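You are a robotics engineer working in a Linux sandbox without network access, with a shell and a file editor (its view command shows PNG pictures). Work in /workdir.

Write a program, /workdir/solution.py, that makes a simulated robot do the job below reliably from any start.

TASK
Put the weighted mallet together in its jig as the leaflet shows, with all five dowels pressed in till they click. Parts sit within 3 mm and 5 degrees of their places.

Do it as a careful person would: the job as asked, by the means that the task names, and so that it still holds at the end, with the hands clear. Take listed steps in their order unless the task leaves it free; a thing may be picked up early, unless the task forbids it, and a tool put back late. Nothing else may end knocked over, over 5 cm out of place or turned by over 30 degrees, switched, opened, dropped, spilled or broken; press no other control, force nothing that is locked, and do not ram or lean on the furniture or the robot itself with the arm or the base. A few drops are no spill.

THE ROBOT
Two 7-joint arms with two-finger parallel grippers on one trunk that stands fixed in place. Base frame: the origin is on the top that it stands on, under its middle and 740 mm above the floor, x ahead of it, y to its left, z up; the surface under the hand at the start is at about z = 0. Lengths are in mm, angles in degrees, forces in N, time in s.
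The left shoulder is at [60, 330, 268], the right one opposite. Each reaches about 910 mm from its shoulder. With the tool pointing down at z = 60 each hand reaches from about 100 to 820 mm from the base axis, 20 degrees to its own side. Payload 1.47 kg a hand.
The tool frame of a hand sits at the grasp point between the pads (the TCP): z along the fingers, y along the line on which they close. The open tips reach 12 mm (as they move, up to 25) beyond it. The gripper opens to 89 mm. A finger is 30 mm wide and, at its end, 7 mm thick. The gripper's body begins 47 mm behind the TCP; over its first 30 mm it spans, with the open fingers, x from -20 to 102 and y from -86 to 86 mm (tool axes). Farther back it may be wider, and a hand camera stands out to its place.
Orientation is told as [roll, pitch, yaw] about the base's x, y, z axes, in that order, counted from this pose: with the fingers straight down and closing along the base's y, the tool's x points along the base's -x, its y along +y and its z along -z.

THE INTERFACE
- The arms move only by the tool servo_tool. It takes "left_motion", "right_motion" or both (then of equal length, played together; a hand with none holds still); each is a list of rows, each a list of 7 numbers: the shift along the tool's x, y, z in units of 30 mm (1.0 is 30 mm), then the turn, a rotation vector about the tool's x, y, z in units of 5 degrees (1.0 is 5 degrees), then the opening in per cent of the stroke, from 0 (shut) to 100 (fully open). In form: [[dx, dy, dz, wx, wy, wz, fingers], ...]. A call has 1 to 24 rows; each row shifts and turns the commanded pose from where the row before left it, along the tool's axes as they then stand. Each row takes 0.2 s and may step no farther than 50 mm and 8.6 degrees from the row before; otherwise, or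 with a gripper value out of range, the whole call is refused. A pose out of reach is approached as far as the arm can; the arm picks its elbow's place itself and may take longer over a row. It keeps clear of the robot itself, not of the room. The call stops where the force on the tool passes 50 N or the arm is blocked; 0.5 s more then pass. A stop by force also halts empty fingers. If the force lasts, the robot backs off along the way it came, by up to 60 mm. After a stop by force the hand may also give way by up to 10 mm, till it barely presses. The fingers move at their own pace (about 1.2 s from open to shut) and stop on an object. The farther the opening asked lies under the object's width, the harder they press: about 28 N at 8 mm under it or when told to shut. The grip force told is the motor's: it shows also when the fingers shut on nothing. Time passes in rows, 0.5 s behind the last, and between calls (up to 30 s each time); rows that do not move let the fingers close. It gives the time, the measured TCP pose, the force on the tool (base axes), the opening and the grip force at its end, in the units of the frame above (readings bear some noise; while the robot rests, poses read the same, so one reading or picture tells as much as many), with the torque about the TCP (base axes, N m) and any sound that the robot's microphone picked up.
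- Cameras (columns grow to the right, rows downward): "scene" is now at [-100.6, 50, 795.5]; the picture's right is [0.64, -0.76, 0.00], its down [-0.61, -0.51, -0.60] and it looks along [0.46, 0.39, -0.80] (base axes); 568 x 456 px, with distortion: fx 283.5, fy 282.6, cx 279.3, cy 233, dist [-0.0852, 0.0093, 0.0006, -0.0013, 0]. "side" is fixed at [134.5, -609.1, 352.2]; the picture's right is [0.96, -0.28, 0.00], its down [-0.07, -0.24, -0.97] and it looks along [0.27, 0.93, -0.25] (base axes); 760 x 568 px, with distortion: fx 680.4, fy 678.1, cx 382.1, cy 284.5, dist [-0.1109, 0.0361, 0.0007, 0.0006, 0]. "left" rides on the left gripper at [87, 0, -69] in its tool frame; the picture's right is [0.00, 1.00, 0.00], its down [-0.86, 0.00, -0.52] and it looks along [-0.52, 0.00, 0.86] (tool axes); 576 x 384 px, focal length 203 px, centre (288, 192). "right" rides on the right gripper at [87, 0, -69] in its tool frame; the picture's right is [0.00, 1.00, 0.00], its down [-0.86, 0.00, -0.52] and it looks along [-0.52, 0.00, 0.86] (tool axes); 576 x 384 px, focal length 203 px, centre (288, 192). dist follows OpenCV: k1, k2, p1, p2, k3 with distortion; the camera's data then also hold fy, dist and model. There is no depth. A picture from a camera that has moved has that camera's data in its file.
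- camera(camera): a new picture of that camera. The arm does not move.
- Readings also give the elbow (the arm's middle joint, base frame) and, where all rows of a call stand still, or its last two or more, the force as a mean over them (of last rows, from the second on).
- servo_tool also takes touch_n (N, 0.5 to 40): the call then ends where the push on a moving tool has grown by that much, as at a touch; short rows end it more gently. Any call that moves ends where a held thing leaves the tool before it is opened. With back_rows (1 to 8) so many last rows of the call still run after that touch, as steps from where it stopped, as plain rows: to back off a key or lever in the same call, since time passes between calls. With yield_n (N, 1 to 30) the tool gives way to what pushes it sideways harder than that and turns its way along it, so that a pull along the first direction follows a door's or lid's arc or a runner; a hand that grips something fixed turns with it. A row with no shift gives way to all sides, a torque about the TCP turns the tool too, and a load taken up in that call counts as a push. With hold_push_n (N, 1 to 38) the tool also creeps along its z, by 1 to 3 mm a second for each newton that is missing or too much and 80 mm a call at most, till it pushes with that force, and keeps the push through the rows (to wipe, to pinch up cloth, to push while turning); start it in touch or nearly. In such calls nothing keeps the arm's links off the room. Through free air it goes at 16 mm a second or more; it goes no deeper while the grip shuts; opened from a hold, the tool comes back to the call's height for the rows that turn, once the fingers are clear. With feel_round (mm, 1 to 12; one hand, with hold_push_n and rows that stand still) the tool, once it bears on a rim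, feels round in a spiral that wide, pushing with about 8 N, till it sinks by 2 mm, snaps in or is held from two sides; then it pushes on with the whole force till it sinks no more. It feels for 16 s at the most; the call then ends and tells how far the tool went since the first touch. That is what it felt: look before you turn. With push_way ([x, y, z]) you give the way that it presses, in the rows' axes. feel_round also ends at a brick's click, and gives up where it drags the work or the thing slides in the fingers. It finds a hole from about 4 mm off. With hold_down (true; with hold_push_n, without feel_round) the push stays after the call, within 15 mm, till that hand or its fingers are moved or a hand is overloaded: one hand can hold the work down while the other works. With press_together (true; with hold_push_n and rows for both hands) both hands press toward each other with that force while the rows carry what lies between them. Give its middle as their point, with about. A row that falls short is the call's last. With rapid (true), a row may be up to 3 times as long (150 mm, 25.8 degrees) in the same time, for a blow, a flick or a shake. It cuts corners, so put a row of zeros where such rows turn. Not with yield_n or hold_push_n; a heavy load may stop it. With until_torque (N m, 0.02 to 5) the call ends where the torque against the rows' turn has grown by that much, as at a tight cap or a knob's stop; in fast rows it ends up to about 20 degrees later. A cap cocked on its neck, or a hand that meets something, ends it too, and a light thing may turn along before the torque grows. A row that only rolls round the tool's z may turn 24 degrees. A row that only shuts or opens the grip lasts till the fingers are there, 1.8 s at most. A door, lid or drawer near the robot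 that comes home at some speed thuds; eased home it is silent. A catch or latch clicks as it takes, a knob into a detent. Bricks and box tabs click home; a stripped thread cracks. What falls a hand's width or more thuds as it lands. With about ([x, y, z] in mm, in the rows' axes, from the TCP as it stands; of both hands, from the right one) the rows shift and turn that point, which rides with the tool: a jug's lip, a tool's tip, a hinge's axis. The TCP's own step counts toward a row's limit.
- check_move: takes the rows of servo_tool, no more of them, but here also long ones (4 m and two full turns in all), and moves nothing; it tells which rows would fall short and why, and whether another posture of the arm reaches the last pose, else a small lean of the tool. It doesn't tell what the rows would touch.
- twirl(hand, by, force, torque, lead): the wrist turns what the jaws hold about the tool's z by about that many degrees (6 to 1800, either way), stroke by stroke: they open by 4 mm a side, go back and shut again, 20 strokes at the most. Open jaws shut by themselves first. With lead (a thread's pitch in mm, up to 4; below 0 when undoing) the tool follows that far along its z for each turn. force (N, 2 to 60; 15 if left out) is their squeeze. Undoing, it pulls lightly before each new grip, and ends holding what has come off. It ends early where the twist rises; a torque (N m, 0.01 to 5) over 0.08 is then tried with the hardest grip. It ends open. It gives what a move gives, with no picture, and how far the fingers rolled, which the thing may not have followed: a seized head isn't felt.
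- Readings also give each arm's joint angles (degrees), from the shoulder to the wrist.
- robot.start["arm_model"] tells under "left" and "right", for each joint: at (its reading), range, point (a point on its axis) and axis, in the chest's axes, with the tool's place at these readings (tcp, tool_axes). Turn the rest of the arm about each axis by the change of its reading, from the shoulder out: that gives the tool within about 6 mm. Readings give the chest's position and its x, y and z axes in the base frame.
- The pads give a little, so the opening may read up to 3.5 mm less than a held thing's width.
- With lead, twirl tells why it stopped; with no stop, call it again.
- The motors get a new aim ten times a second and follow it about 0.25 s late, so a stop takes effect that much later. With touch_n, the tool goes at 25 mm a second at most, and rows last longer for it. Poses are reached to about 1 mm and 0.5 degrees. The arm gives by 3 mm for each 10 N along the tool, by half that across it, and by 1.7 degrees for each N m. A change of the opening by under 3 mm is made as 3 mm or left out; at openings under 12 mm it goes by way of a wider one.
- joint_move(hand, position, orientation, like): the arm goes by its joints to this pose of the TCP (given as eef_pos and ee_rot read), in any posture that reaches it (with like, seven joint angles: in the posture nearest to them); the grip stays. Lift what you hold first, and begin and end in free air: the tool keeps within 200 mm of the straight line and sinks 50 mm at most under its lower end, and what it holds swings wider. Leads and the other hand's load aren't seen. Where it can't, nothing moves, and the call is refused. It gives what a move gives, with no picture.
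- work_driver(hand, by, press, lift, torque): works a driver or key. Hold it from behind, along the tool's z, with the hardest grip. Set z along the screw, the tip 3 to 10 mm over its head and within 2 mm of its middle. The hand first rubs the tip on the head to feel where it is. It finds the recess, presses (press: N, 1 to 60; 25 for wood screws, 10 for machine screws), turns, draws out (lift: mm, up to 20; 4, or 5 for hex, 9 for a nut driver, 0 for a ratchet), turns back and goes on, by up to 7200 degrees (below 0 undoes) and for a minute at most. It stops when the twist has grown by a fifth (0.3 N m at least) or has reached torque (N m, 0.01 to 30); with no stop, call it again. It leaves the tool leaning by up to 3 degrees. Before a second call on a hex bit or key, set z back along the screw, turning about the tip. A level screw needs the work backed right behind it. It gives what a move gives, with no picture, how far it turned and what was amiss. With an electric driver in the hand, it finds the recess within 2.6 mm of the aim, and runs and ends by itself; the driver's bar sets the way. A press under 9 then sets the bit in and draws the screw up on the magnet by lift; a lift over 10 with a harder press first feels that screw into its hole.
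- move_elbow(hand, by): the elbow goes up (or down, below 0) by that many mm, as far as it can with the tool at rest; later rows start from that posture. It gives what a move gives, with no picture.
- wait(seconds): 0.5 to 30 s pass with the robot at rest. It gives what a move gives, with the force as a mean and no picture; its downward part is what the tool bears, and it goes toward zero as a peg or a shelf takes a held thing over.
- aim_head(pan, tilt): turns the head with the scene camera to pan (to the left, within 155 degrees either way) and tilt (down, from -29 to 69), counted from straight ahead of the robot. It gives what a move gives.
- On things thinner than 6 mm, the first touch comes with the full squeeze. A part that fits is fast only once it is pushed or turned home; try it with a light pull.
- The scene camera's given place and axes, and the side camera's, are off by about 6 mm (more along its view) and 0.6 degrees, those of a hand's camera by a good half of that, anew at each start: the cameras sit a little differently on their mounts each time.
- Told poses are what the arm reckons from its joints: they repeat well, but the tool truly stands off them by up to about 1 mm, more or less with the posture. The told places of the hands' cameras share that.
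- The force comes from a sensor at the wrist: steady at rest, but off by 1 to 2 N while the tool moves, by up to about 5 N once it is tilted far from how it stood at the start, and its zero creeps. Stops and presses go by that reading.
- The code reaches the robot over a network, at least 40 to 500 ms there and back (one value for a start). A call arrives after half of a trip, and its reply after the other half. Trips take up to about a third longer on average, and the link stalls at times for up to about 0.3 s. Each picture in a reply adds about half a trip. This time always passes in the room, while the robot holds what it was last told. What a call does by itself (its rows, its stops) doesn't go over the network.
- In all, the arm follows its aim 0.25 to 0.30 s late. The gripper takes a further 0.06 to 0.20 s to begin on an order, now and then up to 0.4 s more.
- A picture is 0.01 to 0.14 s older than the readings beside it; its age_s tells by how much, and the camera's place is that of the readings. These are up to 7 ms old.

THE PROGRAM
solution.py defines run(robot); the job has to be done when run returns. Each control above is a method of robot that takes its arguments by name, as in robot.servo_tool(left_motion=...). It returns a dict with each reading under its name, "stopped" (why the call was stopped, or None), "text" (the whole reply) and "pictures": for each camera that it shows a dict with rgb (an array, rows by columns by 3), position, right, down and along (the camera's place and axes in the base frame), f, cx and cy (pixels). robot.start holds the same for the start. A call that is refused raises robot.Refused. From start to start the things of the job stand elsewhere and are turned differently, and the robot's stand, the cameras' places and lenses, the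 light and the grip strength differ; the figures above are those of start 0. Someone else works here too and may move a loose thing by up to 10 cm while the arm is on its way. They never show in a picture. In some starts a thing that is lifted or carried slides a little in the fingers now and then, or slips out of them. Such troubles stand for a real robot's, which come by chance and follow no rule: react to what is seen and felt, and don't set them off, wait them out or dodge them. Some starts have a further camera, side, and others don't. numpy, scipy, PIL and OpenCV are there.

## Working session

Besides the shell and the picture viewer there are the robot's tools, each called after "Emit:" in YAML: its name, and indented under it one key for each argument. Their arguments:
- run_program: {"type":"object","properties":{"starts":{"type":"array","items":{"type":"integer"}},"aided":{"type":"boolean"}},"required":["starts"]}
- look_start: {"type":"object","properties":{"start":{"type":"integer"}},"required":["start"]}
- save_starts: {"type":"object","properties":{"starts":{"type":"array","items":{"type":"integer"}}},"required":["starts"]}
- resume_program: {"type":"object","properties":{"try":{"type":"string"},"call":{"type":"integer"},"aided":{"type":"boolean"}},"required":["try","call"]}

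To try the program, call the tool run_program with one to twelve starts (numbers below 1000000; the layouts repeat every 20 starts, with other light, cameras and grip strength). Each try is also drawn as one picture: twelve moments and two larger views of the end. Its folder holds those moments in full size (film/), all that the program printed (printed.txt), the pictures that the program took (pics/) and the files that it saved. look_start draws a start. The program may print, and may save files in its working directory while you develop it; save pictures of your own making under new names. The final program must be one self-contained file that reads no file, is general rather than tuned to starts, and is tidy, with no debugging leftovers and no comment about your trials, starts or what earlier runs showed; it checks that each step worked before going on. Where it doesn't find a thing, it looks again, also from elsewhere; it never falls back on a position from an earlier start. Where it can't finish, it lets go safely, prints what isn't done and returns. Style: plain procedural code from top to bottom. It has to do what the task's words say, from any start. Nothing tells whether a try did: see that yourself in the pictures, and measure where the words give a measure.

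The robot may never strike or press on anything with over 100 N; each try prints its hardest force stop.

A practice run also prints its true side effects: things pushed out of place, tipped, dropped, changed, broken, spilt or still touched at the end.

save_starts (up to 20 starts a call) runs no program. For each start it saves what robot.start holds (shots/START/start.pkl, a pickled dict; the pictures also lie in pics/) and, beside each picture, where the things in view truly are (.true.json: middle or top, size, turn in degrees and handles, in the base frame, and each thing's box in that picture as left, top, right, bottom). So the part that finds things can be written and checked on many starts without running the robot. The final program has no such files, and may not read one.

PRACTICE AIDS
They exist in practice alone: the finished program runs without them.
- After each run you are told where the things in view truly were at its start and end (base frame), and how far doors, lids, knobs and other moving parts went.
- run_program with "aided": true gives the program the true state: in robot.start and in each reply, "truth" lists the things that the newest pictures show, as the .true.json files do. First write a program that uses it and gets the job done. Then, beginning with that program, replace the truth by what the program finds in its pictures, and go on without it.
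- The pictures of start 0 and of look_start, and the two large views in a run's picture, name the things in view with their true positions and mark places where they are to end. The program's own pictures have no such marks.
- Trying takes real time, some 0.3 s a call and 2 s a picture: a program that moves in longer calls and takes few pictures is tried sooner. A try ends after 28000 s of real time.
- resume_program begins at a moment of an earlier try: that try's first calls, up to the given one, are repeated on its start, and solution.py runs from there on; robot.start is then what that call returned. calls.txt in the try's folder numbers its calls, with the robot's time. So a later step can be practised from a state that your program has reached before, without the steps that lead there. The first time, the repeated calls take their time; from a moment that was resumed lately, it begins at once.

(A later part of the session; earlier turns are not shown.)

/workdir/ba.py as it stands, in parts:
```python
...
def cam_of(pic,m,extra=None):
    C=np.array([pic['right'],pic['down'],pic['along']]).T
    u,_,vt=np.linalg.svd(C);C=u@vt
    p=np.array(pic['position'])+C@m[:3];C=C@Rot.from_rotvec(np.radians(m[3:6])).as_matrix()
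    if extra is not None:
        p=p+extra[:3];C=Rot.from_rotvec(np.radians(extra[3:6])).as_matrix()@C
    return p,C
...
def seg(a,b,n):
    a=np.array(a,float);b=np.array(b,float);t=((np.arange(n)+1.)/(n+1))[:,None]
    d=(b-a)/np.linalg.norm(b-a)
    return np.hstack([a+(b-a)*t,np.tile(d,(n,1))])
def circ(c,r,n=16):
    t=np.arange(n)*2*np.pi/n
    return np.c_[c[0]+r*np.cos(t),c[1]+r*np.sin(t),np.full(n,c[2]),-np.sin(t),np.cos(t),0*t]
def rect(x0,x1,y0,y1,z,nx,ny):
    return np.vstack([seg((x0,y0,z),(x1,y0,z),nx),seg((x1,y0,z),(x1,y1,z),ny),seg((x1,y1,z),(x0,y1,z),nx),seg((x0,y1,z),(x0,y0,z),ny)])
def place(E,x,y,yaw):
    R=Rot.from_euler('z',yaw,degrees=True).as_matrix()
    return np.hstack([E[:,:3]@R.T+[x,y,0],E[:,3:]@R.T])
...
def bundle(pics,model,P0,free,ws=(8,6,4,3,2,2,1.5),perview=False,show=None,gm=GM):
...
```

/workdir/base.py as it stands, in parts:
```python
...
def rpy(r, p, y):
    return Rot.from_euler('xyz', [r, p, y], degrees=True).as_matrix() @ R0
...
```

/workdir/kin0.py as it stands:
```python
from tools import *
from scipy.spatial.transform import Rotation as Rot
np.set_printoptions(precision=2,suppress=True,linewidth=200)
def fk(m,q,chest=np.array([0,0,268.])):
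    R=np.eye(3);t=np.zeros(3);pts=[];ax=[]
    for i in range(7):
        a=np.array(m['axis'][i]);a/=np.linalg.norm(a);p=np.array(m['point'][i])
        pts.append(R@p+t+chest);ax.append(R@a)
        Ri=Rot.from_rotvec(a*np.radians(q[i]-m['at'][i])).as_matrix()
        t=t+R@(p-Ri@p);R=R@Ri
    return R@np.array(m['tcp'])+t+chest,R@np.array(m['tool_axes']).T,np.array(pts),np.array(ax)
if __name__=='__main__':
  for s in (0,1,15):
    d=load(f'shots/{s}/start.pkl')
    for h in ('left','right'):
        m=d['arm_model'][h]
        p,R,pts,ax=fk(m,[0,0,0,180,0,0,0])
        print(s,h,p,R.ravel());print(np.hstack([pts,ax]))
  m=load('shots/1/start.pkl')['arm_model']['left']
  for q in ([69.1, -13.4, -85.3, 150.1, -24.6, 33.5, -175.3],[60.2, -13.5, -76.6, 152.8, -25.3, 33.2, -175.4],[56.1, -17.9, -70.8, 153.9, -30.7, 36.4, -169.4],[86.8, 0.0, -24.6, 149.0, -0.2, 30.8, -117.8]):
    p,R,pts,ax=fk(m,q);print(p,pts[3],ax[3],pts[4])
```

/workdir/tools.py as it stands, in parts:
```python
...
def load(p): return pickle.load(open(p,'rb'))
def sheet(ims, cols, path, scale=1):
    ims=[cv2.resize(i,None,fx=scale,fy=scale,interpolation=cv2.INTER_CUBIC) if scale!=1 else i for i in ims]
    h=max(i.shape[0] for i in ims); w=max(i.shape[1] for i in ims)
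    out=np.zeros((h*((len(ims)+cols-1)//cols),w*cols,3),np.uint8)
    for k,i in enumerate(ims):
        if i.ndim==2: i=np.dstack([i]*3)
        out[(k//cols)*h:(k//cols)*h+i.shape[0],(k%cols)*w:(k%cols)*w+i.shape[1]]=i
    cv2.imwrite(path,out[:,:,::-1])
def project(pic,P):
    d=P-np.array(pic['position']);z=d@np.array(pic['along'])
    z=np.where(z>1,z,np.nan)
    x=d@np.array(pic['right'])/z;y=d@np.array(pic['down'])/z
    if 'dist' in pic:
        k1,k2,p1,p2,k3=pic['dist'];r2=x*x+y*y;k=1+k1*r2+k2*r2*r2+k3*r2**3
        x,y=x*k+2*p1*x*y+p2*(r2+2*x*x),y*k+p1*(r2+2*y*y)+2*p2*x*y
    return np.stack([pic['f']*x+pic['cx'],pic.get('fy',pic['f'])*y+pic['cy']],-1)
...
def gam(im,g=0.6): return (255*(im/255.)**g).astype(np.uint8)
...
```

View /workdir/v/a.png

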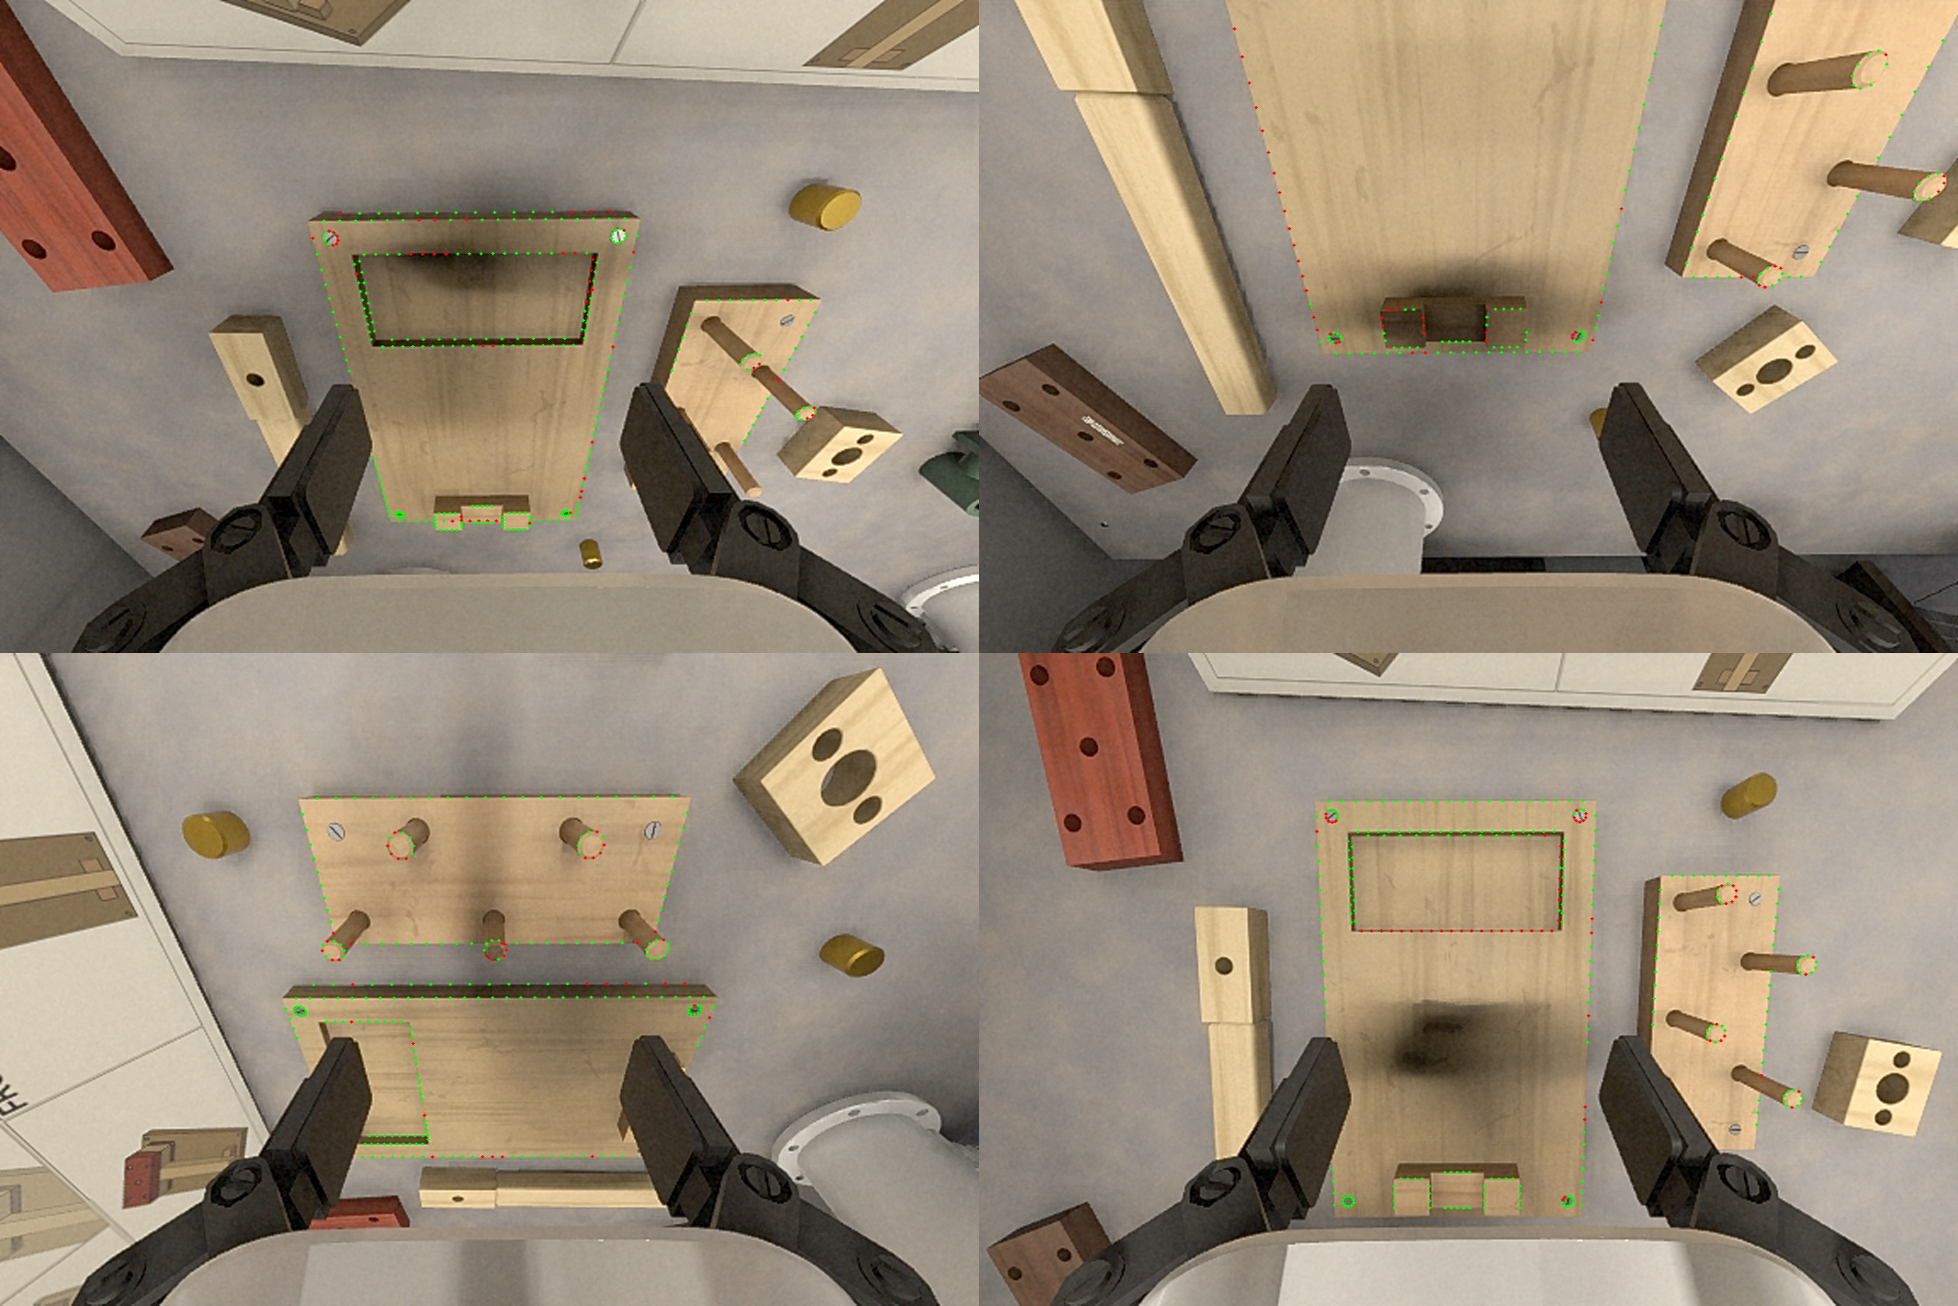

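```bash
cd /workdir; cat > ba2.py <<'EOF'
from ba import *
d='runs/003_start0/'
L=lambda *ns:[load(d+n+'.pkl')['pic'] for n in ns]
P=load('P0.pkl')
pics=L(*[f'j{k}' for k in range(1,17)])
bundle(pics,jig_model,P,['f','k1','m0','m1','m2','m3','m4','m5','x','y','jx0','jx1','jw','px','py','kl','kw'],ws=(2,1.5))
Q=bundle(pics,jig_model,P,['m0','m1','m2','m3','m4','m5','x','y','jx0','jx1','jw','px','py','kl','kw'],ws=(2,),perview=True)
def cheek(P):
    E=[rect(-P['l'],P['l'],-P['w'],P['w'],P['z'],20,10)]
    for i in range(5): E.append(circ((P[f'hx{i}'],P[f'hy{i}'],P['z']),P[f'r{i}']))
    return place(np.vstack(E),P['x'],P['y'],P['yaw'])
M={k:P[k] for k in ['f','k1','m0','m1','m2','m3','m4','m5']}
H=dict(hx0=0,hy0=0,hx1=41,hy1=19,hx2=41,hy2=-19,hx3=-41,hy3=19,hx4=-41,hy4=-19,r0=5.5,r1=5.5,r2=5.5,r3=5.5,r4=5.5)
for ns,x,y,yaw in [(('red0','red1','j15'),543,465,-174),(('mk0','mk1'),168,526,22)]:
    Q=dict(M,l=65,w=29,z=18,x=x,y=y+.9,yaw=yaw,**H)
    Q=bundle(L(*ns),cheek,Q,['x','y','yaw'],ws=(4,3))
    Q=bundle(L(*ns),cheek,Q,['x','y','yaw','l','w',*H],ws=(3,2,2))
def block(P):
    return place(np.vstack([rect(-P['l'],P['l'],-P['w'],P['w'],P['z'],10,10),circ((0,0,P['z']),P['R'],24),circ((0,P['h1'],P['z']),P['r']),circ((0,P['h2'],P['z']),P['r'])]),P['x'],P['y'],P['yaw'])
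Q=dict(M,l=24,w=29,z=22,x=228,y=48.9,yaw=-129,R=11,r=5.5,h1=19,h2=-19)
bundle(L('bl0','bl1','j8','j3'),block,Q,['x','y','yaw','l','w','R','r','h1','h2','z'],ws=(4,3,2,2))
def handle(P):
    E=[rect(P['h0'],P['h1'],-P['w'],P['w'],P['z'],12,6),circ((0,0,P['z']),P['r']),seg((P['t'],-8,P['z2']),(P['t'],8,P['z2']),6)]
    return place(np.vstack(E),P['x'],P['y'],P['yaw'])
Q=dict(M,h0=-36,h1=36,w=16,z=22,z2=22,x=414,y=395,yaw=-1,r=5.5,t=-224)
Q=bundle(L('han0','han1','han2','j15','j2','j3'),handle,Q,['x','y','yaw','h0','h1','w','r','t','z'],ws=(4,3,2,2),show=[0,1,2,5])
EOF
time python ba2.py | grep -v "^[0-9.]* [0-9]* "; python -c "
from tools import *
d='runs/003_start0/'
P=lambda n: load(d+n+'.pkl')['pic']['rgb']
c=lambda n,x,y:cv2.resize(gam(P(n)[y-50:y+50,x-60:x+60]),None,fx=5,fy=5,interpolation=cv2.INTER_CUBIC)
sheet([c('bl0',60,120),c('j3',515,100),c('mk1',292,160),c('han0',295,120),c('j1',485,120),c('han1',230,180),c('han2',295,200),c('red0',292,160),c('j8',130,110)],3,'v/b.png')
"
```

```text
{'f': 202.165, 'k1': 0.001, 'm0': -2.211, 'm1': 2.327, 'm2': -4.04, 'm3': 0.024, 'm4': 0.068, 'm5': 0.309, 'x': 464.925, 'y': 250.871, 'jx0': -224.775, 'jx1': 47.806, 'jw': 84.645, 'px': 29.941, 'py': 65.939, 'kl': 87.818, 'kw': 35.854}
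{'m0': -2.147, 'm1': 2.193, 'm2': -4.333, 'm3': -0.018, 'm4': 0.05, 'm5': 0.302, 'x': 464.963, 'y': 250.861, 'jx0': -224.672, 'jx1': 47.819, 'jw': 84.666, 'px': 29.982, 'py': 65.97, 'kl': 87.815, 'kw': 35.876}
[[-0.14 -0.3  -0.07  0.01  0.   -0.01]
 [ 0.13 -0.07  0.05  0.05 -0.01 -0.  ]
 [ 0.14 -0.36 -0.33  0.01  0.06 -0.04]
 [ 0.05 -0.01 -0.15  0.01  0.04  0.02]
 [-0.17  0.34  0.24  0.   -0.06  0.01]
 [-0.17  0.11  0.29 -0.08 -0.06 -0.02]
 [ 0.02  0.17 -0.03 -0.05 -0.06 -0.02]
 [-0.23  0.11 -0.08 -0.06 -0.07  0.01]
 [-0.    0.24  0.03 -0.07  0.01 -0.03]
 [ 0.08  0.19 -0.02 -0.1  -0.01 -0.03]
 [-0.43  0.37 -0.34 -0.07 -0.04  0.03]
 [-0.31 -0.35  0.21  0.08 -0.1   0.02]
 [ 0.01  0.3   0.1  -0.06  0.   -0.  ]
 [ 0.36  0.26  0.06 -0.04  0.04 -0.03]
 [ 0.24 -0.27  0.08  0.03  0.   -0.01]
 [-0.   -0.33  0.17  0.08 -0.02 -0.02]]
{'x': 542.631, 'y': 466.09, 'yaw': -173.816}
{'x': 542.596, 'y': 466.152, 'yaw': -173.788, 'l': 64.987, 'w': 29.123, 'hx0': -0.014, 'hy0': -0.042, 'hx1': 40.96, 'hy1': 19.458, 'hx2': 40.995, 'hy2': -19.557, 'hx3': -41.042, 'hy3': 19.536, 'hx4': -41.225, 'hy4': -19.868, 'r0': 5.232, 'r1': 5.275, 'r2': 5.241, 'r3': 5.334, 'r4': 5.328}
{'x': 168.447, 'y': 525.999, 'yaw': 21.563}
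{'x': 168.428, 'y': 526.02, 'yaw': 21.552, 'l': 65.043, 'w': 29.047, 'hx0': -0.153, 'hy0': -0.069, 'hx1': 41.122, 'hy1': 19.553, 'hx2': 41.103, 'hy2': -19.53, 'hx3': -41.085, 'hy3': 19.508, 'hx4': -41.068, 'hy4': -19.627, 'r0': 5.108, 'r1': 5.155, 'r2': 5.134, 'r3': 5.02, 'r4': 5.011}
{'x': 227.562, 'y': 48.82, 'yaw': -128.778, 'l': 23.874, 'w': 29.032, 'R': 10.568, 'r': 5.534, 'h1': 19.573, 'h2': -19.496, 'z': 22.066}
{'x': 414.0, 'y': 395.0, 'yaw': -1.0, 'h0': -36.0, 'h1': 36.0, 'w': 16.0, 'r': 5.5, 't': -224.0, 'z': 22.0}
real	0m7.224s
user	0m7.595s
sys	0m1.292s
```

View /workdir/v/b.png

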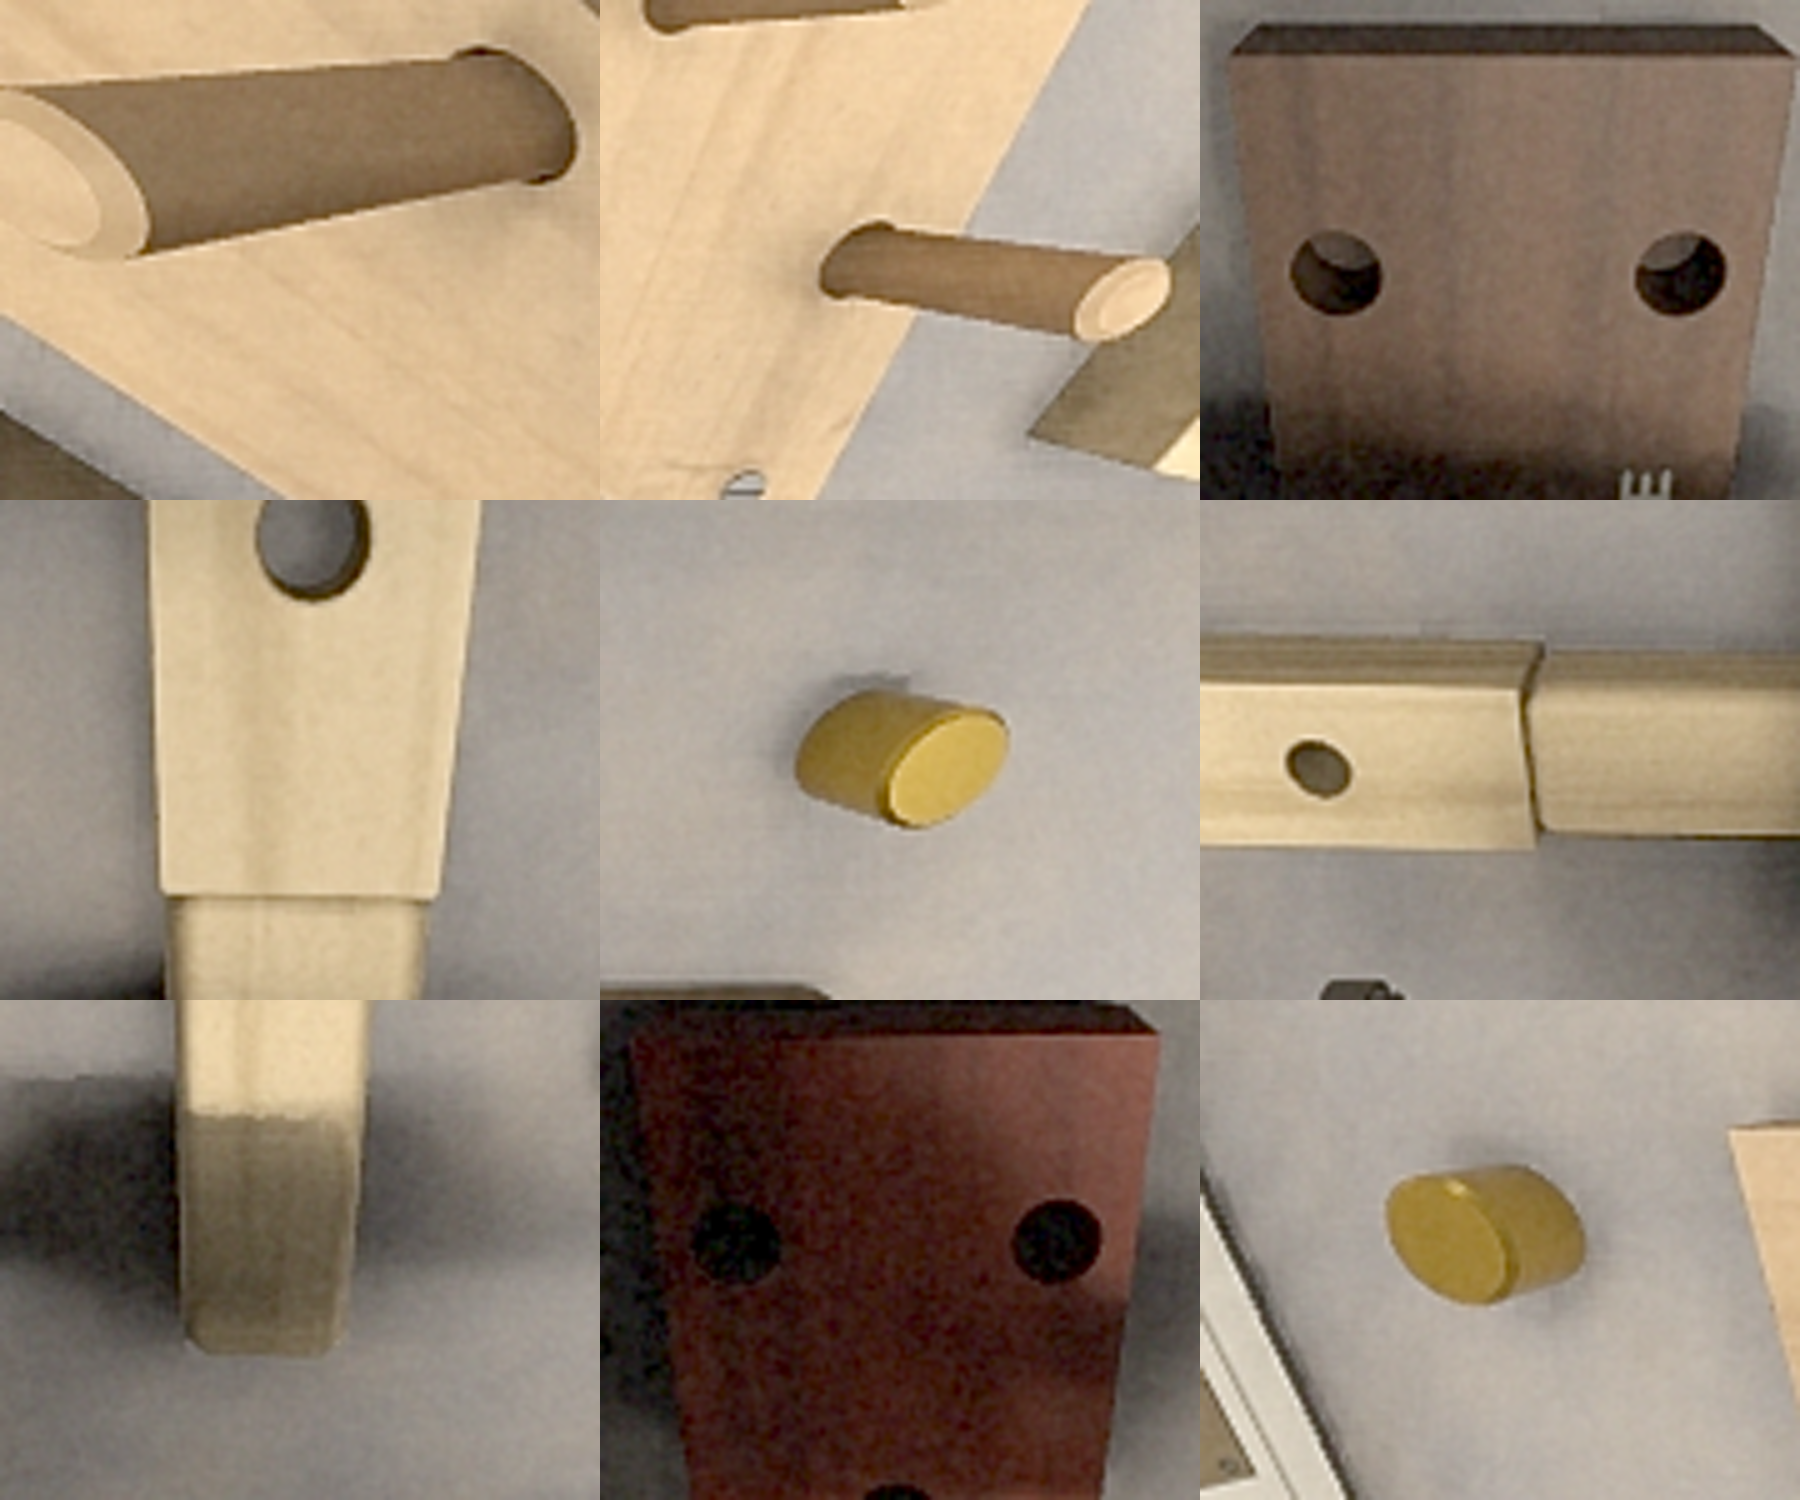

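```bash
cd /workdir; cat > ba3.py <<'EOF'
from ba import *
d='runs/003_start0/'
L=lambda *ns:[load(d+n+'.pkl')['pic'] for n in ns]
P=load('P0.pkl')
M={k:P[k] for k in ['f','k1','m0','m1','m2','m3','m4','m5']}
def handle(P):
    E=[rect(P['h0'],P['h1'],-P['w'],P['w'],P['z'],12,6),circ((0,0,P['z']),P['r']),seg((P['t'],-8,P['z2']),(P['t'],8,P['z2']),6)]
    return place(np.vstack(E),P['x'],P['y'],P['yaw'])
Q=dict(M,h0=-36,h1=36,w=16,z=22,z2=21,x=413,y=395,yaw=-1,r=5.5,t=-224)
Q=bundle(L('han0','han1','j15','j2','j3','j16'),handle,Q,['x','y','yaw'],ws=(4,3))
Q=bundle(L('han0','han1','j15','j2','j3','j16'),handle,Q,['x','y','yaw','h0','h1','w','r','t','z'],ws=(4,3,2,2))
# wall
for n in ('han1','red1'):
    p=L(n)[0];c=cam_of(p,np.array([M['m%d'%i] for i in range(6)]))
    g=p['rgb'][260:330,270:305].astype(float).mean((1,2));k=np.argmin(np.diff(g));print(np.round(g[k-8:k+8]))
    ray=c[1]@np.array([0,(260+k+.5-191.5)/202.6,1]);print(c[0]-ray*c[0][2]/ray[2])
EOF
python ba3.py
cat > armshape.py <<'EOF'
from kin0 import *
def draw(pic,m,q,scale=2.2,balls=None):
    im=cv2.resize(gam(pic['rgb'],0.6),None,fx=scale,fy=scale,interpolation=cv2.INTER_CUBIC)
    p,R,pts,ax=fk(m,q)
    P=lambda X:tuple(int(v*scale) for v in project(pic,np.array(X)[None])[0])
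    for i in range(7):
        if i in (1,3,5):
            for k in range(-150,151,50): cv2.circle(im,P(pts[i]+ax[i]*k),4 if k else 7,(255,0,0) if k>0 else (0,0,255),-1)
    for a,b in zip(np.vstack([pts,p])[:-1],np.vstack([pts,p])[1:]): cv2.line(im,P(a),P(b),(0,255,0),1)
    return im
if __name__=='__main__':
    ims=[]
    for s in (1,5,13,18):
        d=load(f'shots/{s}/start.pkl');ims.append(draw(d['pictures']['scene'],d['arm_model']['left'],d['left_joint angles'],1.6))
    m=load('shots/0/start.pkl')['arm_model']['left']
    for n in ('s9','d9'):
        d=load(f'runs/003_start0/{n}.pkl');ims.append(draw(d['pic'],m,d['r']['left_joint angles'],1.6 if n[0]=='s' else 1.2))
    sheet(ims,2,'v/a.png')
EOF
python armshape.py
```

```text
4 265 0.17488670359026942
3 266 0.15760583160284364
{'x': 413.826, 'y': 394.178, 'yaw': -1.444}
4 267 0.11021949324112233
3 267 0.10078966116677081
2 267 0.09588819151841131
2 268 0.09636928856423008
{'x': 413.715, 'y': 394.143, 'yaw': -1.403, 'h0': -35.499, 'h1': 35.645, 'w': 15.861, 'r': 5.554, 't': -221.509, 'z': 22.073}
[84. 81. 83. 78. 79. 78. 76. 79. 71. 32. 34. 40. 37. 41. 43. 45.]
[333.71 639.29   0.  ]
[53. 51. 51. 50. 50. 48. 46. 48. 44. 22. 21. 25. 24. 27. 28. 30.]
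[545.89 639.66   0.  ]
```

View /workdir/v/a.png

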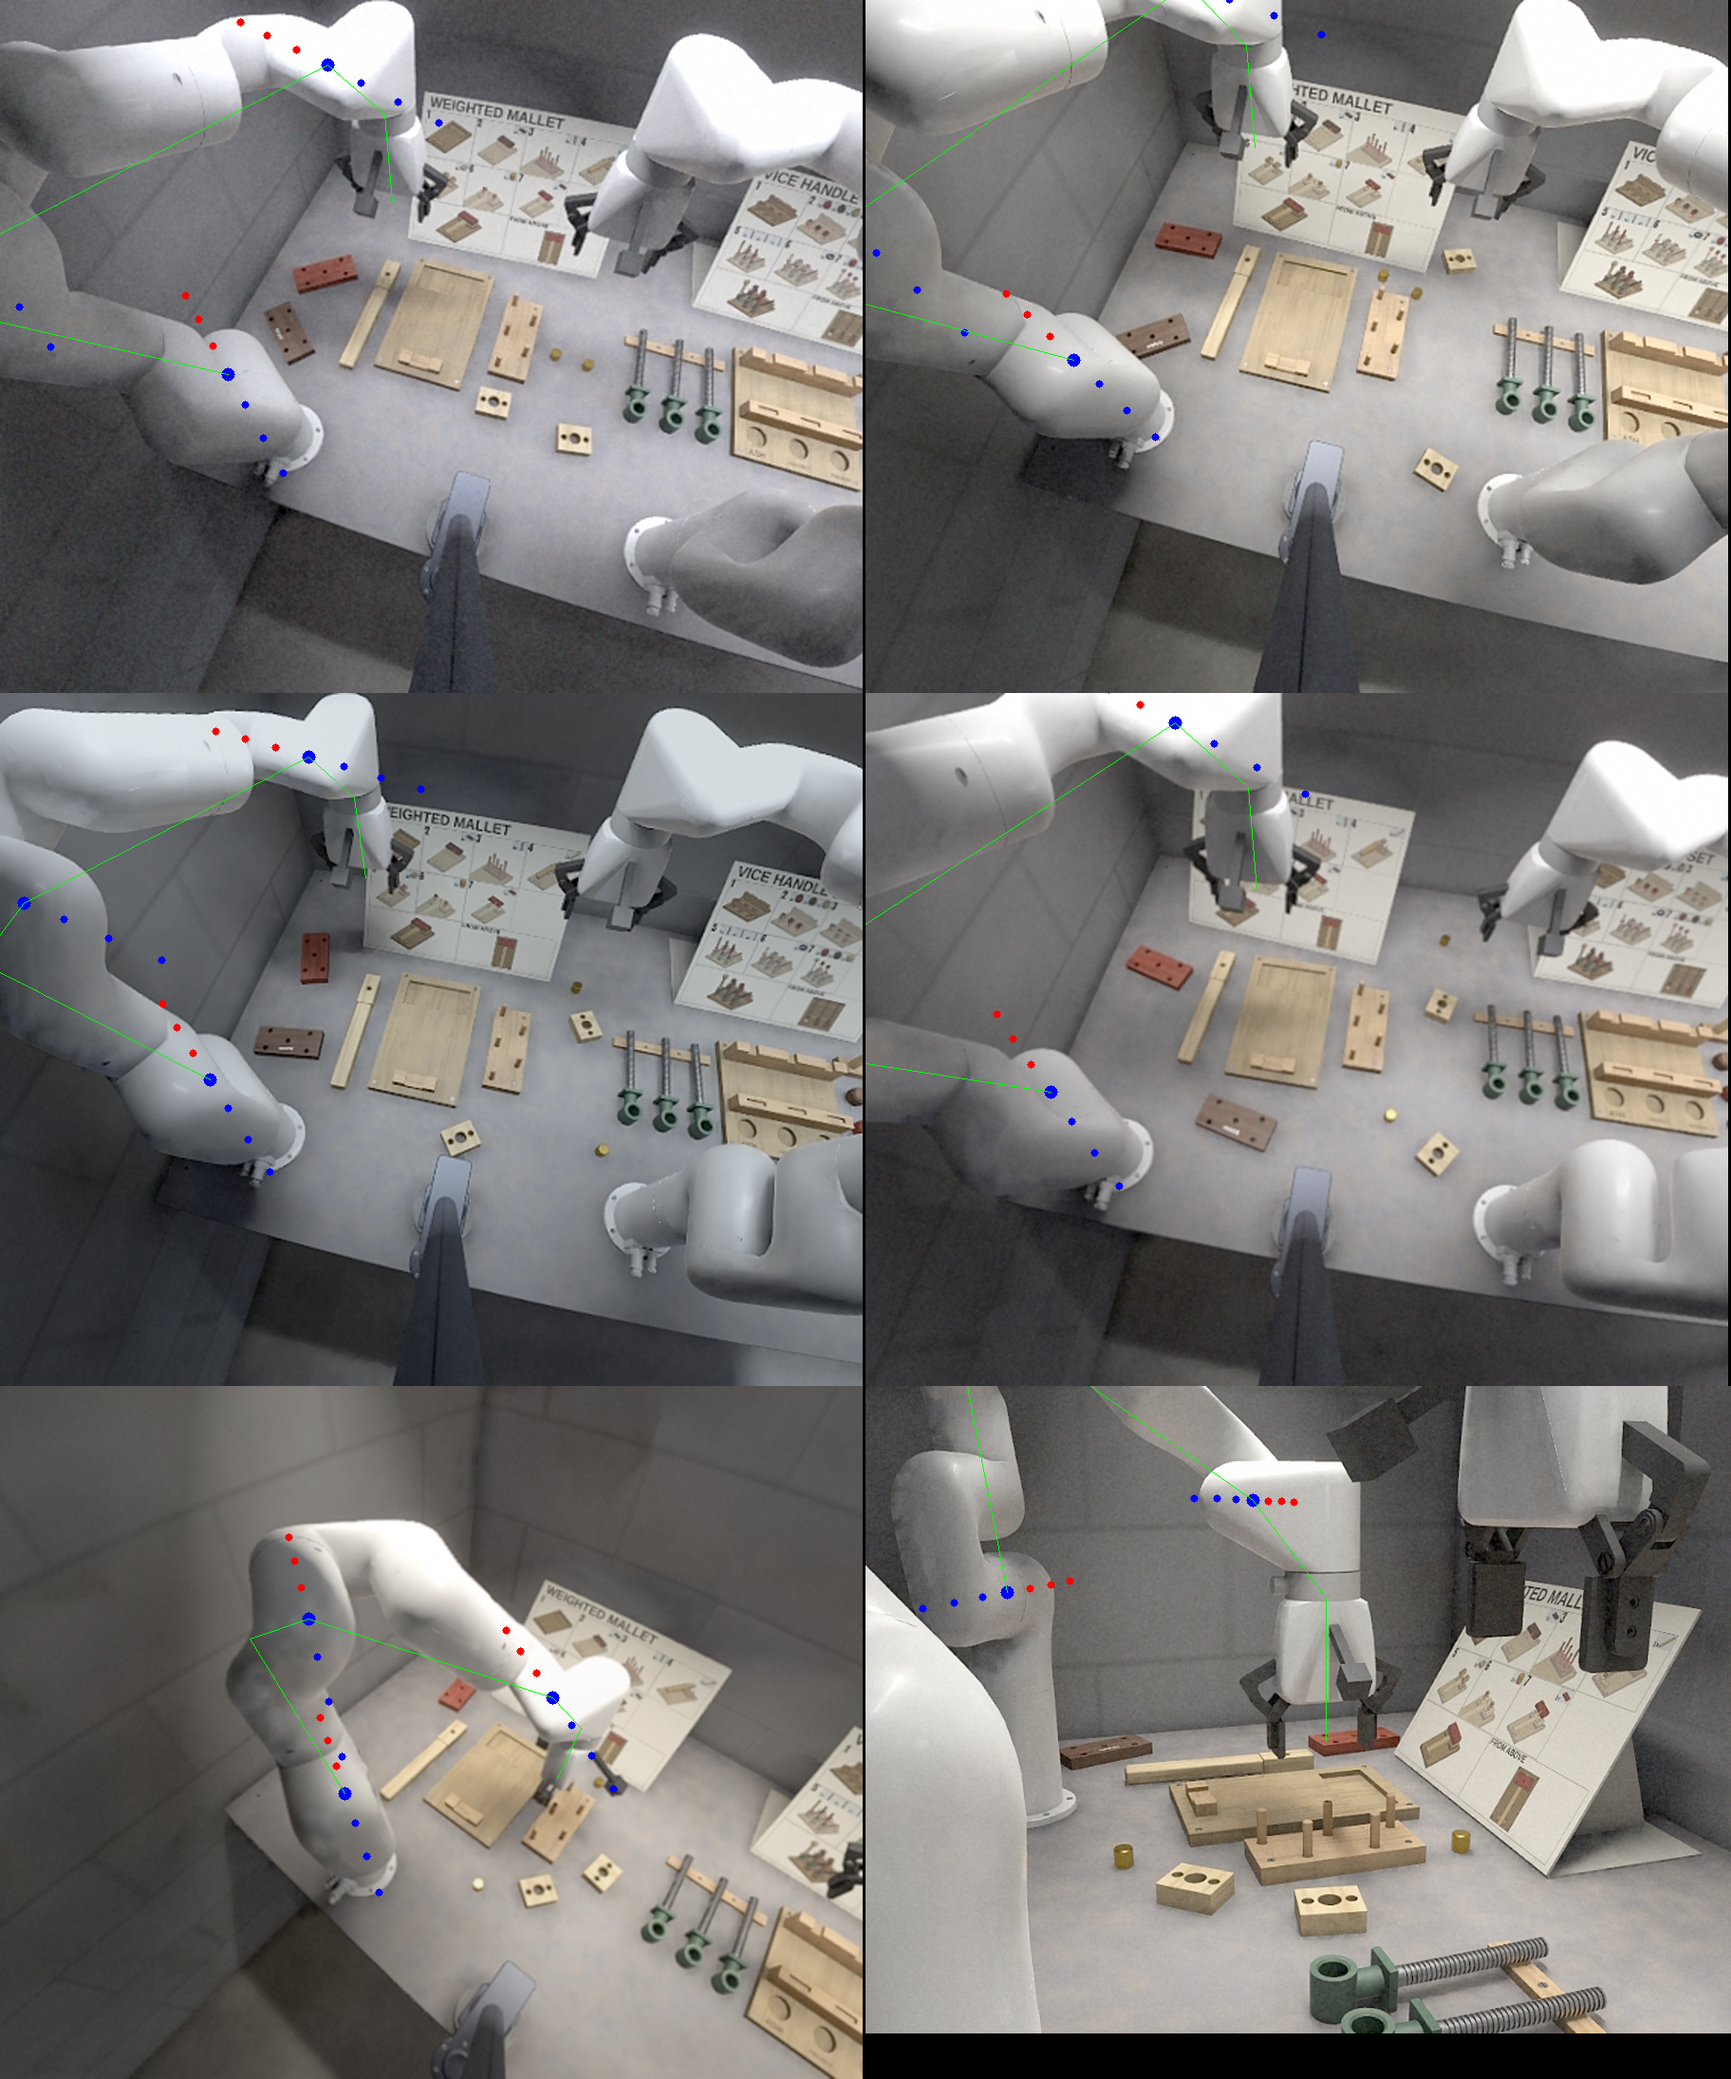

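```bash
cd /workdir; cat > nominal.py <<'EOF'
from tools import *
import glob
from scipy.spatial.transform import Rotation as Rot
R0=np.diag([-1.,1,-1]);P=[];A=[]
for f in glob.glob('runs/00[23]*/*.pkl'):
    d=load(f);pic=d['pic'];r=d['r']
    if 'dist' in pic: continue
    R=Rot.from_euler('xyz',r['left_ee_rot'],degrees=True).as_matrix()@R0
    P.append(R.T@(pic['position']-np.array(r['left_eef_pos'])));A.append(R.T@pic['along'])
print(np.median(P,0),np.std(P,0),np.median(A,0),np.degrees(np.arcsin(-np.median(A,0)[0])))
P=[]
for s in range(20):
    r=load(f'shots/{s}/start.pkl')
    for h in ('left','right'):
        pic=r['pictures'][h];R=Rot.from_euler('xyz',r[h+'_ee_rot'],degrees=True).as_matrix()@R0
        P.append(np.r_[R.T@(pic['position']-np.array(r[h+'_eef_pos'])),R.T@pic['along']])
P=np.array(P);print(P[::2].mean(0),P[1::2].mean(0),P.std(0))
EOF
python nominal.py; python -c "
from tools import *
from kin0 import *
from base import rpy
ims=[]
for n,h in (('d9','right'),('d9','left'),('d3','left'),('d13','left')):
    d=load(f'runs/003_start0/{n}.pkl');pic=d['pic'];r=d['r']
    p=np.array(r[h+'_eef_pos']);R=rpy(*r[h+'_ee_rot'])
    for ax in (1,0):
        a,b=np.meshgrid(np.arange(-130,130,0.6),np.arange(-320,40,0.6))
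        X=p+a[...,None]*R[:,ax]+b[...,None]*R[:,2]
        if abs(R[:,ax]@pic['along'])>0.6: continue
        uv=np.nan_to_num(project(pic,X)).astype(np.float32)
        im=gam(cv2.remap(pic['rgb'],uv[...,0],uv[...,1],cv2.INTER_CUBIC),0.5).copy()
        for k in range(-120,121,20):
            for j in range(-300,40,20): cv2.circle(im,(int((k+130)/.6),int((j+320)/.6)),1,(255,0,0) if k and j else (0,0,255),-1)
        cv2.putText(im,f'{n} {h} {ax}',(5,20),0,.6,(255,255,0));ims.append(im)
sheet(ims,4,'v/a.png')
"
```

```text
[ 86.67154485  -1.06594838 -69.39537134] [0.6528345  0.53922281 0.24057642] [-5.17145706e-01  5.42723394e-04  8.55904398e-01] 31.14098511332427
[ 8.66743750e+01 -5.91691982e-02 -6.93749947e+01 -5.17069013e-01
 -1.32268326e-06  8.55940681e-01] [ 8.68331176e+01 -2.47451989e-03 -6.97807206e+01 -5.17011358e-01
  5.54459790e-05  8.55981040e-01] [8.01945193e-01 8.24335191e-01 2.67175794e-01 9.46369177e-04
 8.46727382e-04 5.72602598e-04]
```

View /workdir/v/a.png

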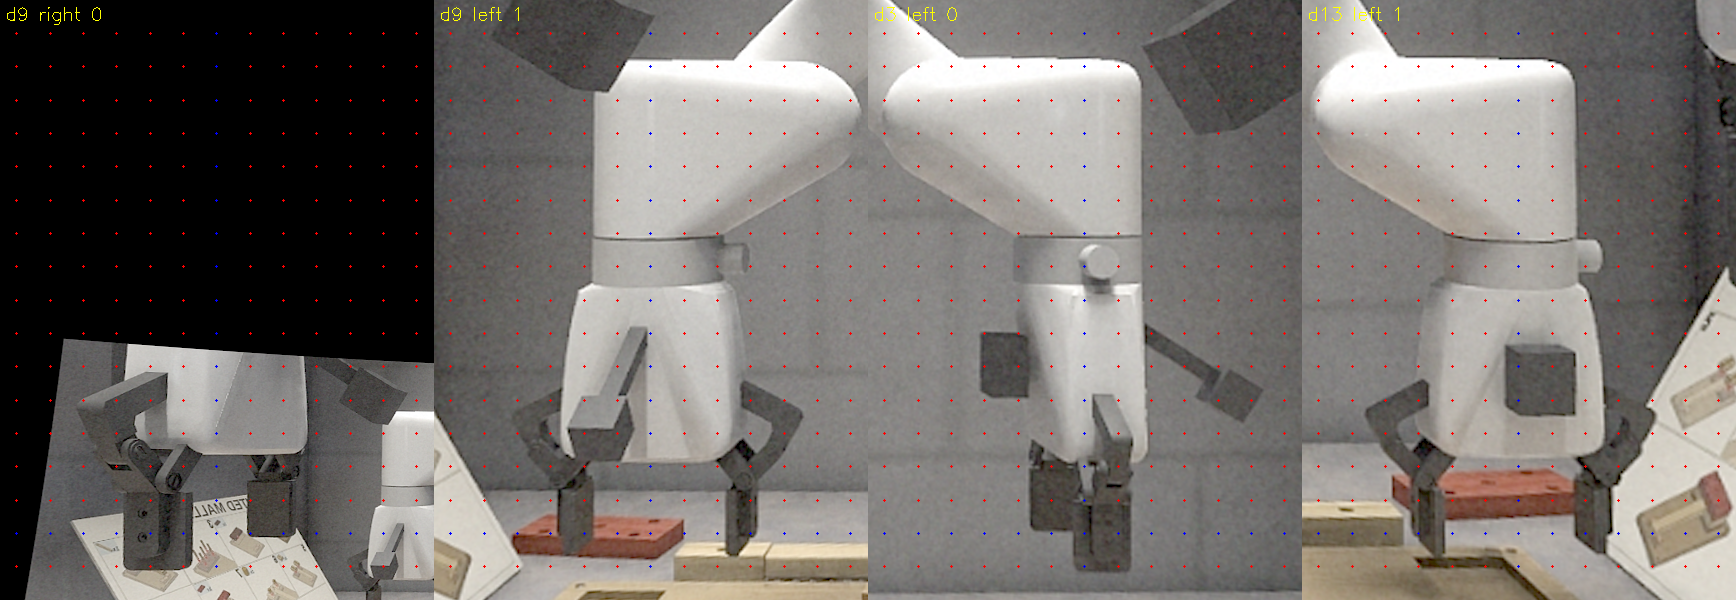

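```bash
cd /workdir; python -c "
from tools import *
from base import rpy
import glob
np.set_printoptions(precision=2,suppress=True,linewidth=200)
d0='runs/003_start0/'
for n in [f'j{k}' for k in range(17)]+['red0','red1','han0','han1','mk0','mk1','bl0','bl1','w0','g100','g45','g0']:
    d=load(d0+n+'.pkl');pic=d['pic'];r=d['r'];R=rpy(*r['left_ee_rot'])
    C=np.array([pic['right'],pic['down'],pic['along']]).T
    v=R.T@(pic['position']-np.array(r['left_eef_pos']))
    print(n,r['left_eef_pos'],r['left_ee_rot'],v,'world',R@(v-[86.7,0,-69.5]),np.degrees((R.T@C)[[0,2,0],[0,0,2]]))
"
```

```text
j0 [400.6, 240.0, 299.7] [-0.1, 0.0, 179.7] [ 87.2   -1.28 -69.5 ] world [0.5  1.28 0.  ] [  0.11  -0.05 -29.69]
j1 [469.5, 240.4, 120.1] [-0.1, -0.3, 179.8] [ 87.03  -1.13 -69.45] world [ 0.34  1.13 -0.04] [  0.02  -0.05 -29.45]
j2 [379.7, 240.5, 149.5] [0.0, 0.1, 179.9] [ 87.42  -0.45 -69.35] world [ 0.72  0.45 -0.15] [ -0.05   0.05 -29.77]
j3 [279.7, 240.2, 119.8] [-0.1, 0.1, 179.8] [ 87.82  -1.43 -69.64] world [1.12 1.42 0.15] [  0.05  -0.06 -29.78]
j4 [470.1, 240.0, 59.5] [0.0, -0.2, 179.9] [ 87.06  -0.55 -69.8 ] world [0.36 0.55 0.3 ] [ -0.08   0.04 -29.51]
j5 [469.5, 240.3, 119.8] [-0.2, -0.1, 89.9] [ 86.08  -0.69 -69.55] world [0.69 0.62 0.05] [  0.06  -0.01 -29.65]
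j6 [469.9, 240.3, 59.8] [-0.1, -0.1, 90.0] [ 85.88  -0.32 -69.25] world [ 0.32  0.82 -0.25] [ -0.02   0.06 -29.65]
j7 [329.5, 199.9, 140.1] [-0.4, -0.1, 90.0] [ 85.48  -0.68 -69.35] world [ 0.69  1.22 -0.15] [ -0.02  -0.2  -29.67]
j8 [379.8, 130.8, 119.6] [-0.2, -0.1, 90.0] [ 85.68  -0.54 -69.65] world [0.54 1.02 0.15] [ -0.02  -0.01 -29.67]
j9 [380.2, 129.7, 120.0] [0.1, 0.0, -180.0] [ 87.2   -0.98 -69.1 ] world [ 0.5   0.98 -0.4 ] [  0.03   0.05 -29.6 ]
j10 [380.3, 90.2, 120.3] [0.0, 0.2, -89.8] [ 87.64   0.51 -69.19] world [ 0.5   0.94 -0.3 ] [ -0.06  -0.02 -29.62]
j11 [469.8, 240.9, 119.8] [-0.1, 0.1, -89.8] [ 86.62   0.88 -69.25] world [ 0.88 -0.08 -0.25] [ -0.07  -0.11 -29.57]
j12 [469.7, 240.0, 59.9] [-0.1, 0.2, -89.9] [ 87.84   0.53 -69.69] world [0.53 1.14 0.2 ] [ -0.    -0.11 -29.63]
j13 [329.9, 239.7, 100.2] [0.2, 0.2, -89.9] [ 87.64   0.49 -69.29] world [ 0.49  0.94 -0.2 ] [ -0.01   0.17 -29.63]
j14 [380.6, 239.4, 130.0] [0.1, 25.0, -89.9] [ 87.28  -0.29 -68.87] world [-0.29  0.8  -0.33] [ -0.    0.  -29.6]
j15 [380.5, 239.8, 130.2] [-0.2, 25.0, -179.9] [ 86.61  -1.26 -69.07] world [ 0.09  1.26 -0.43] [  0.    -0.   -29.66]
j16 [380.4, 240.2, 129.8] [-0.1, 24.8, 89.9] [ 85.73  -0.61 -69.67] world [ 0.61  0.95 -0.26] [  0.07   0.01 -29.62]
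red0 [542.8, 465.2, 59.2] [-0.1, -0.1, -174.0] [ 86.93  -0.83 -69.65] world [0.14 0.85 0.15] [ -0.04  -0.07 -29.65]
red1 [542.7, 464.6, 100.3] [-0.3, 0.0, 90.0] [ 85.5   -0.36 -69.2 ] world [ 0.36  1.2  -0.3 ] [  0.03  -0.05 -29.61]
han0 [329.7, 396.2, 59.7] [-0.1, 0.1, -179.9] [ 87.02  -0.77 -69.55] world [0.32 0.77 0.05] [ -0.1   -0.07 -29.64]
han1 [330.3, 396.1, 100.4] [-0.2, -0.1, 90.0] [ 85.58  -0.44 -69.35] world [ 0.44  1.12 -0.15] [  0.03  -0.03 -29.62]
mk0 [168.0, 526.0, 100.0] [0.1, -0.1, -158.0] [ 87.36  -0.45 -69.35] world [ 0.45  0.66 -0.15] [ -0.05   0.14 -29.64]
mk1 [167.5, 525.9, 50.0] [0.0, -0.2, -158.0] [ 88.09  -0.55 -69.81] world [1.09 1.03 0.3 ] [ -0.07   0.07 -29.55]
bl0 [228.1, 48.1, 49.8] [0.0, 0.0, 141.2] [ 86.11  -1.1  -69.7 ] world [0.23 1.23 0.2 ] [ -0.01   0.01 -29.72]
bl1 [198.2, 47.9, 90.3] [0.0, 0.1, -179.9] [ 87.22  -1.05 -69.35] world [ 0.52  1.05 -0.15] [ -0.12   0.04 -29.63]
w0 [517.4, 70.2, 59.2] [0.0, -0.1, 150.0] [ 85.93  -0.95 -70.15] world [-0.19  1.21  0.65] [  0.02   0.1  -29.47]
g100 [379.2, 239.9, 50.2] [-0.1, -0.1, 179.7] [ 87.48  -1.08 -69.35] world [ 0.78  1.08 -0.15] [  0.01  -0.04 -29.69]
g45 [379.9, 239.9, 50.1] [0.0, 0.1, -179.6] [ 86.93  -1.19 -69.45] world [ 0.22  1.2  -0.05] [  0.02   0.03 -29.62]
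g0 [379.8, 239.9, 50.1] [0.0, 0.0, -179.6] [ 87.01  -1.19 -69.2 ] world [ 0.3   1.19 -0.3 ] [ -0.02   0.05 -29.66]
```

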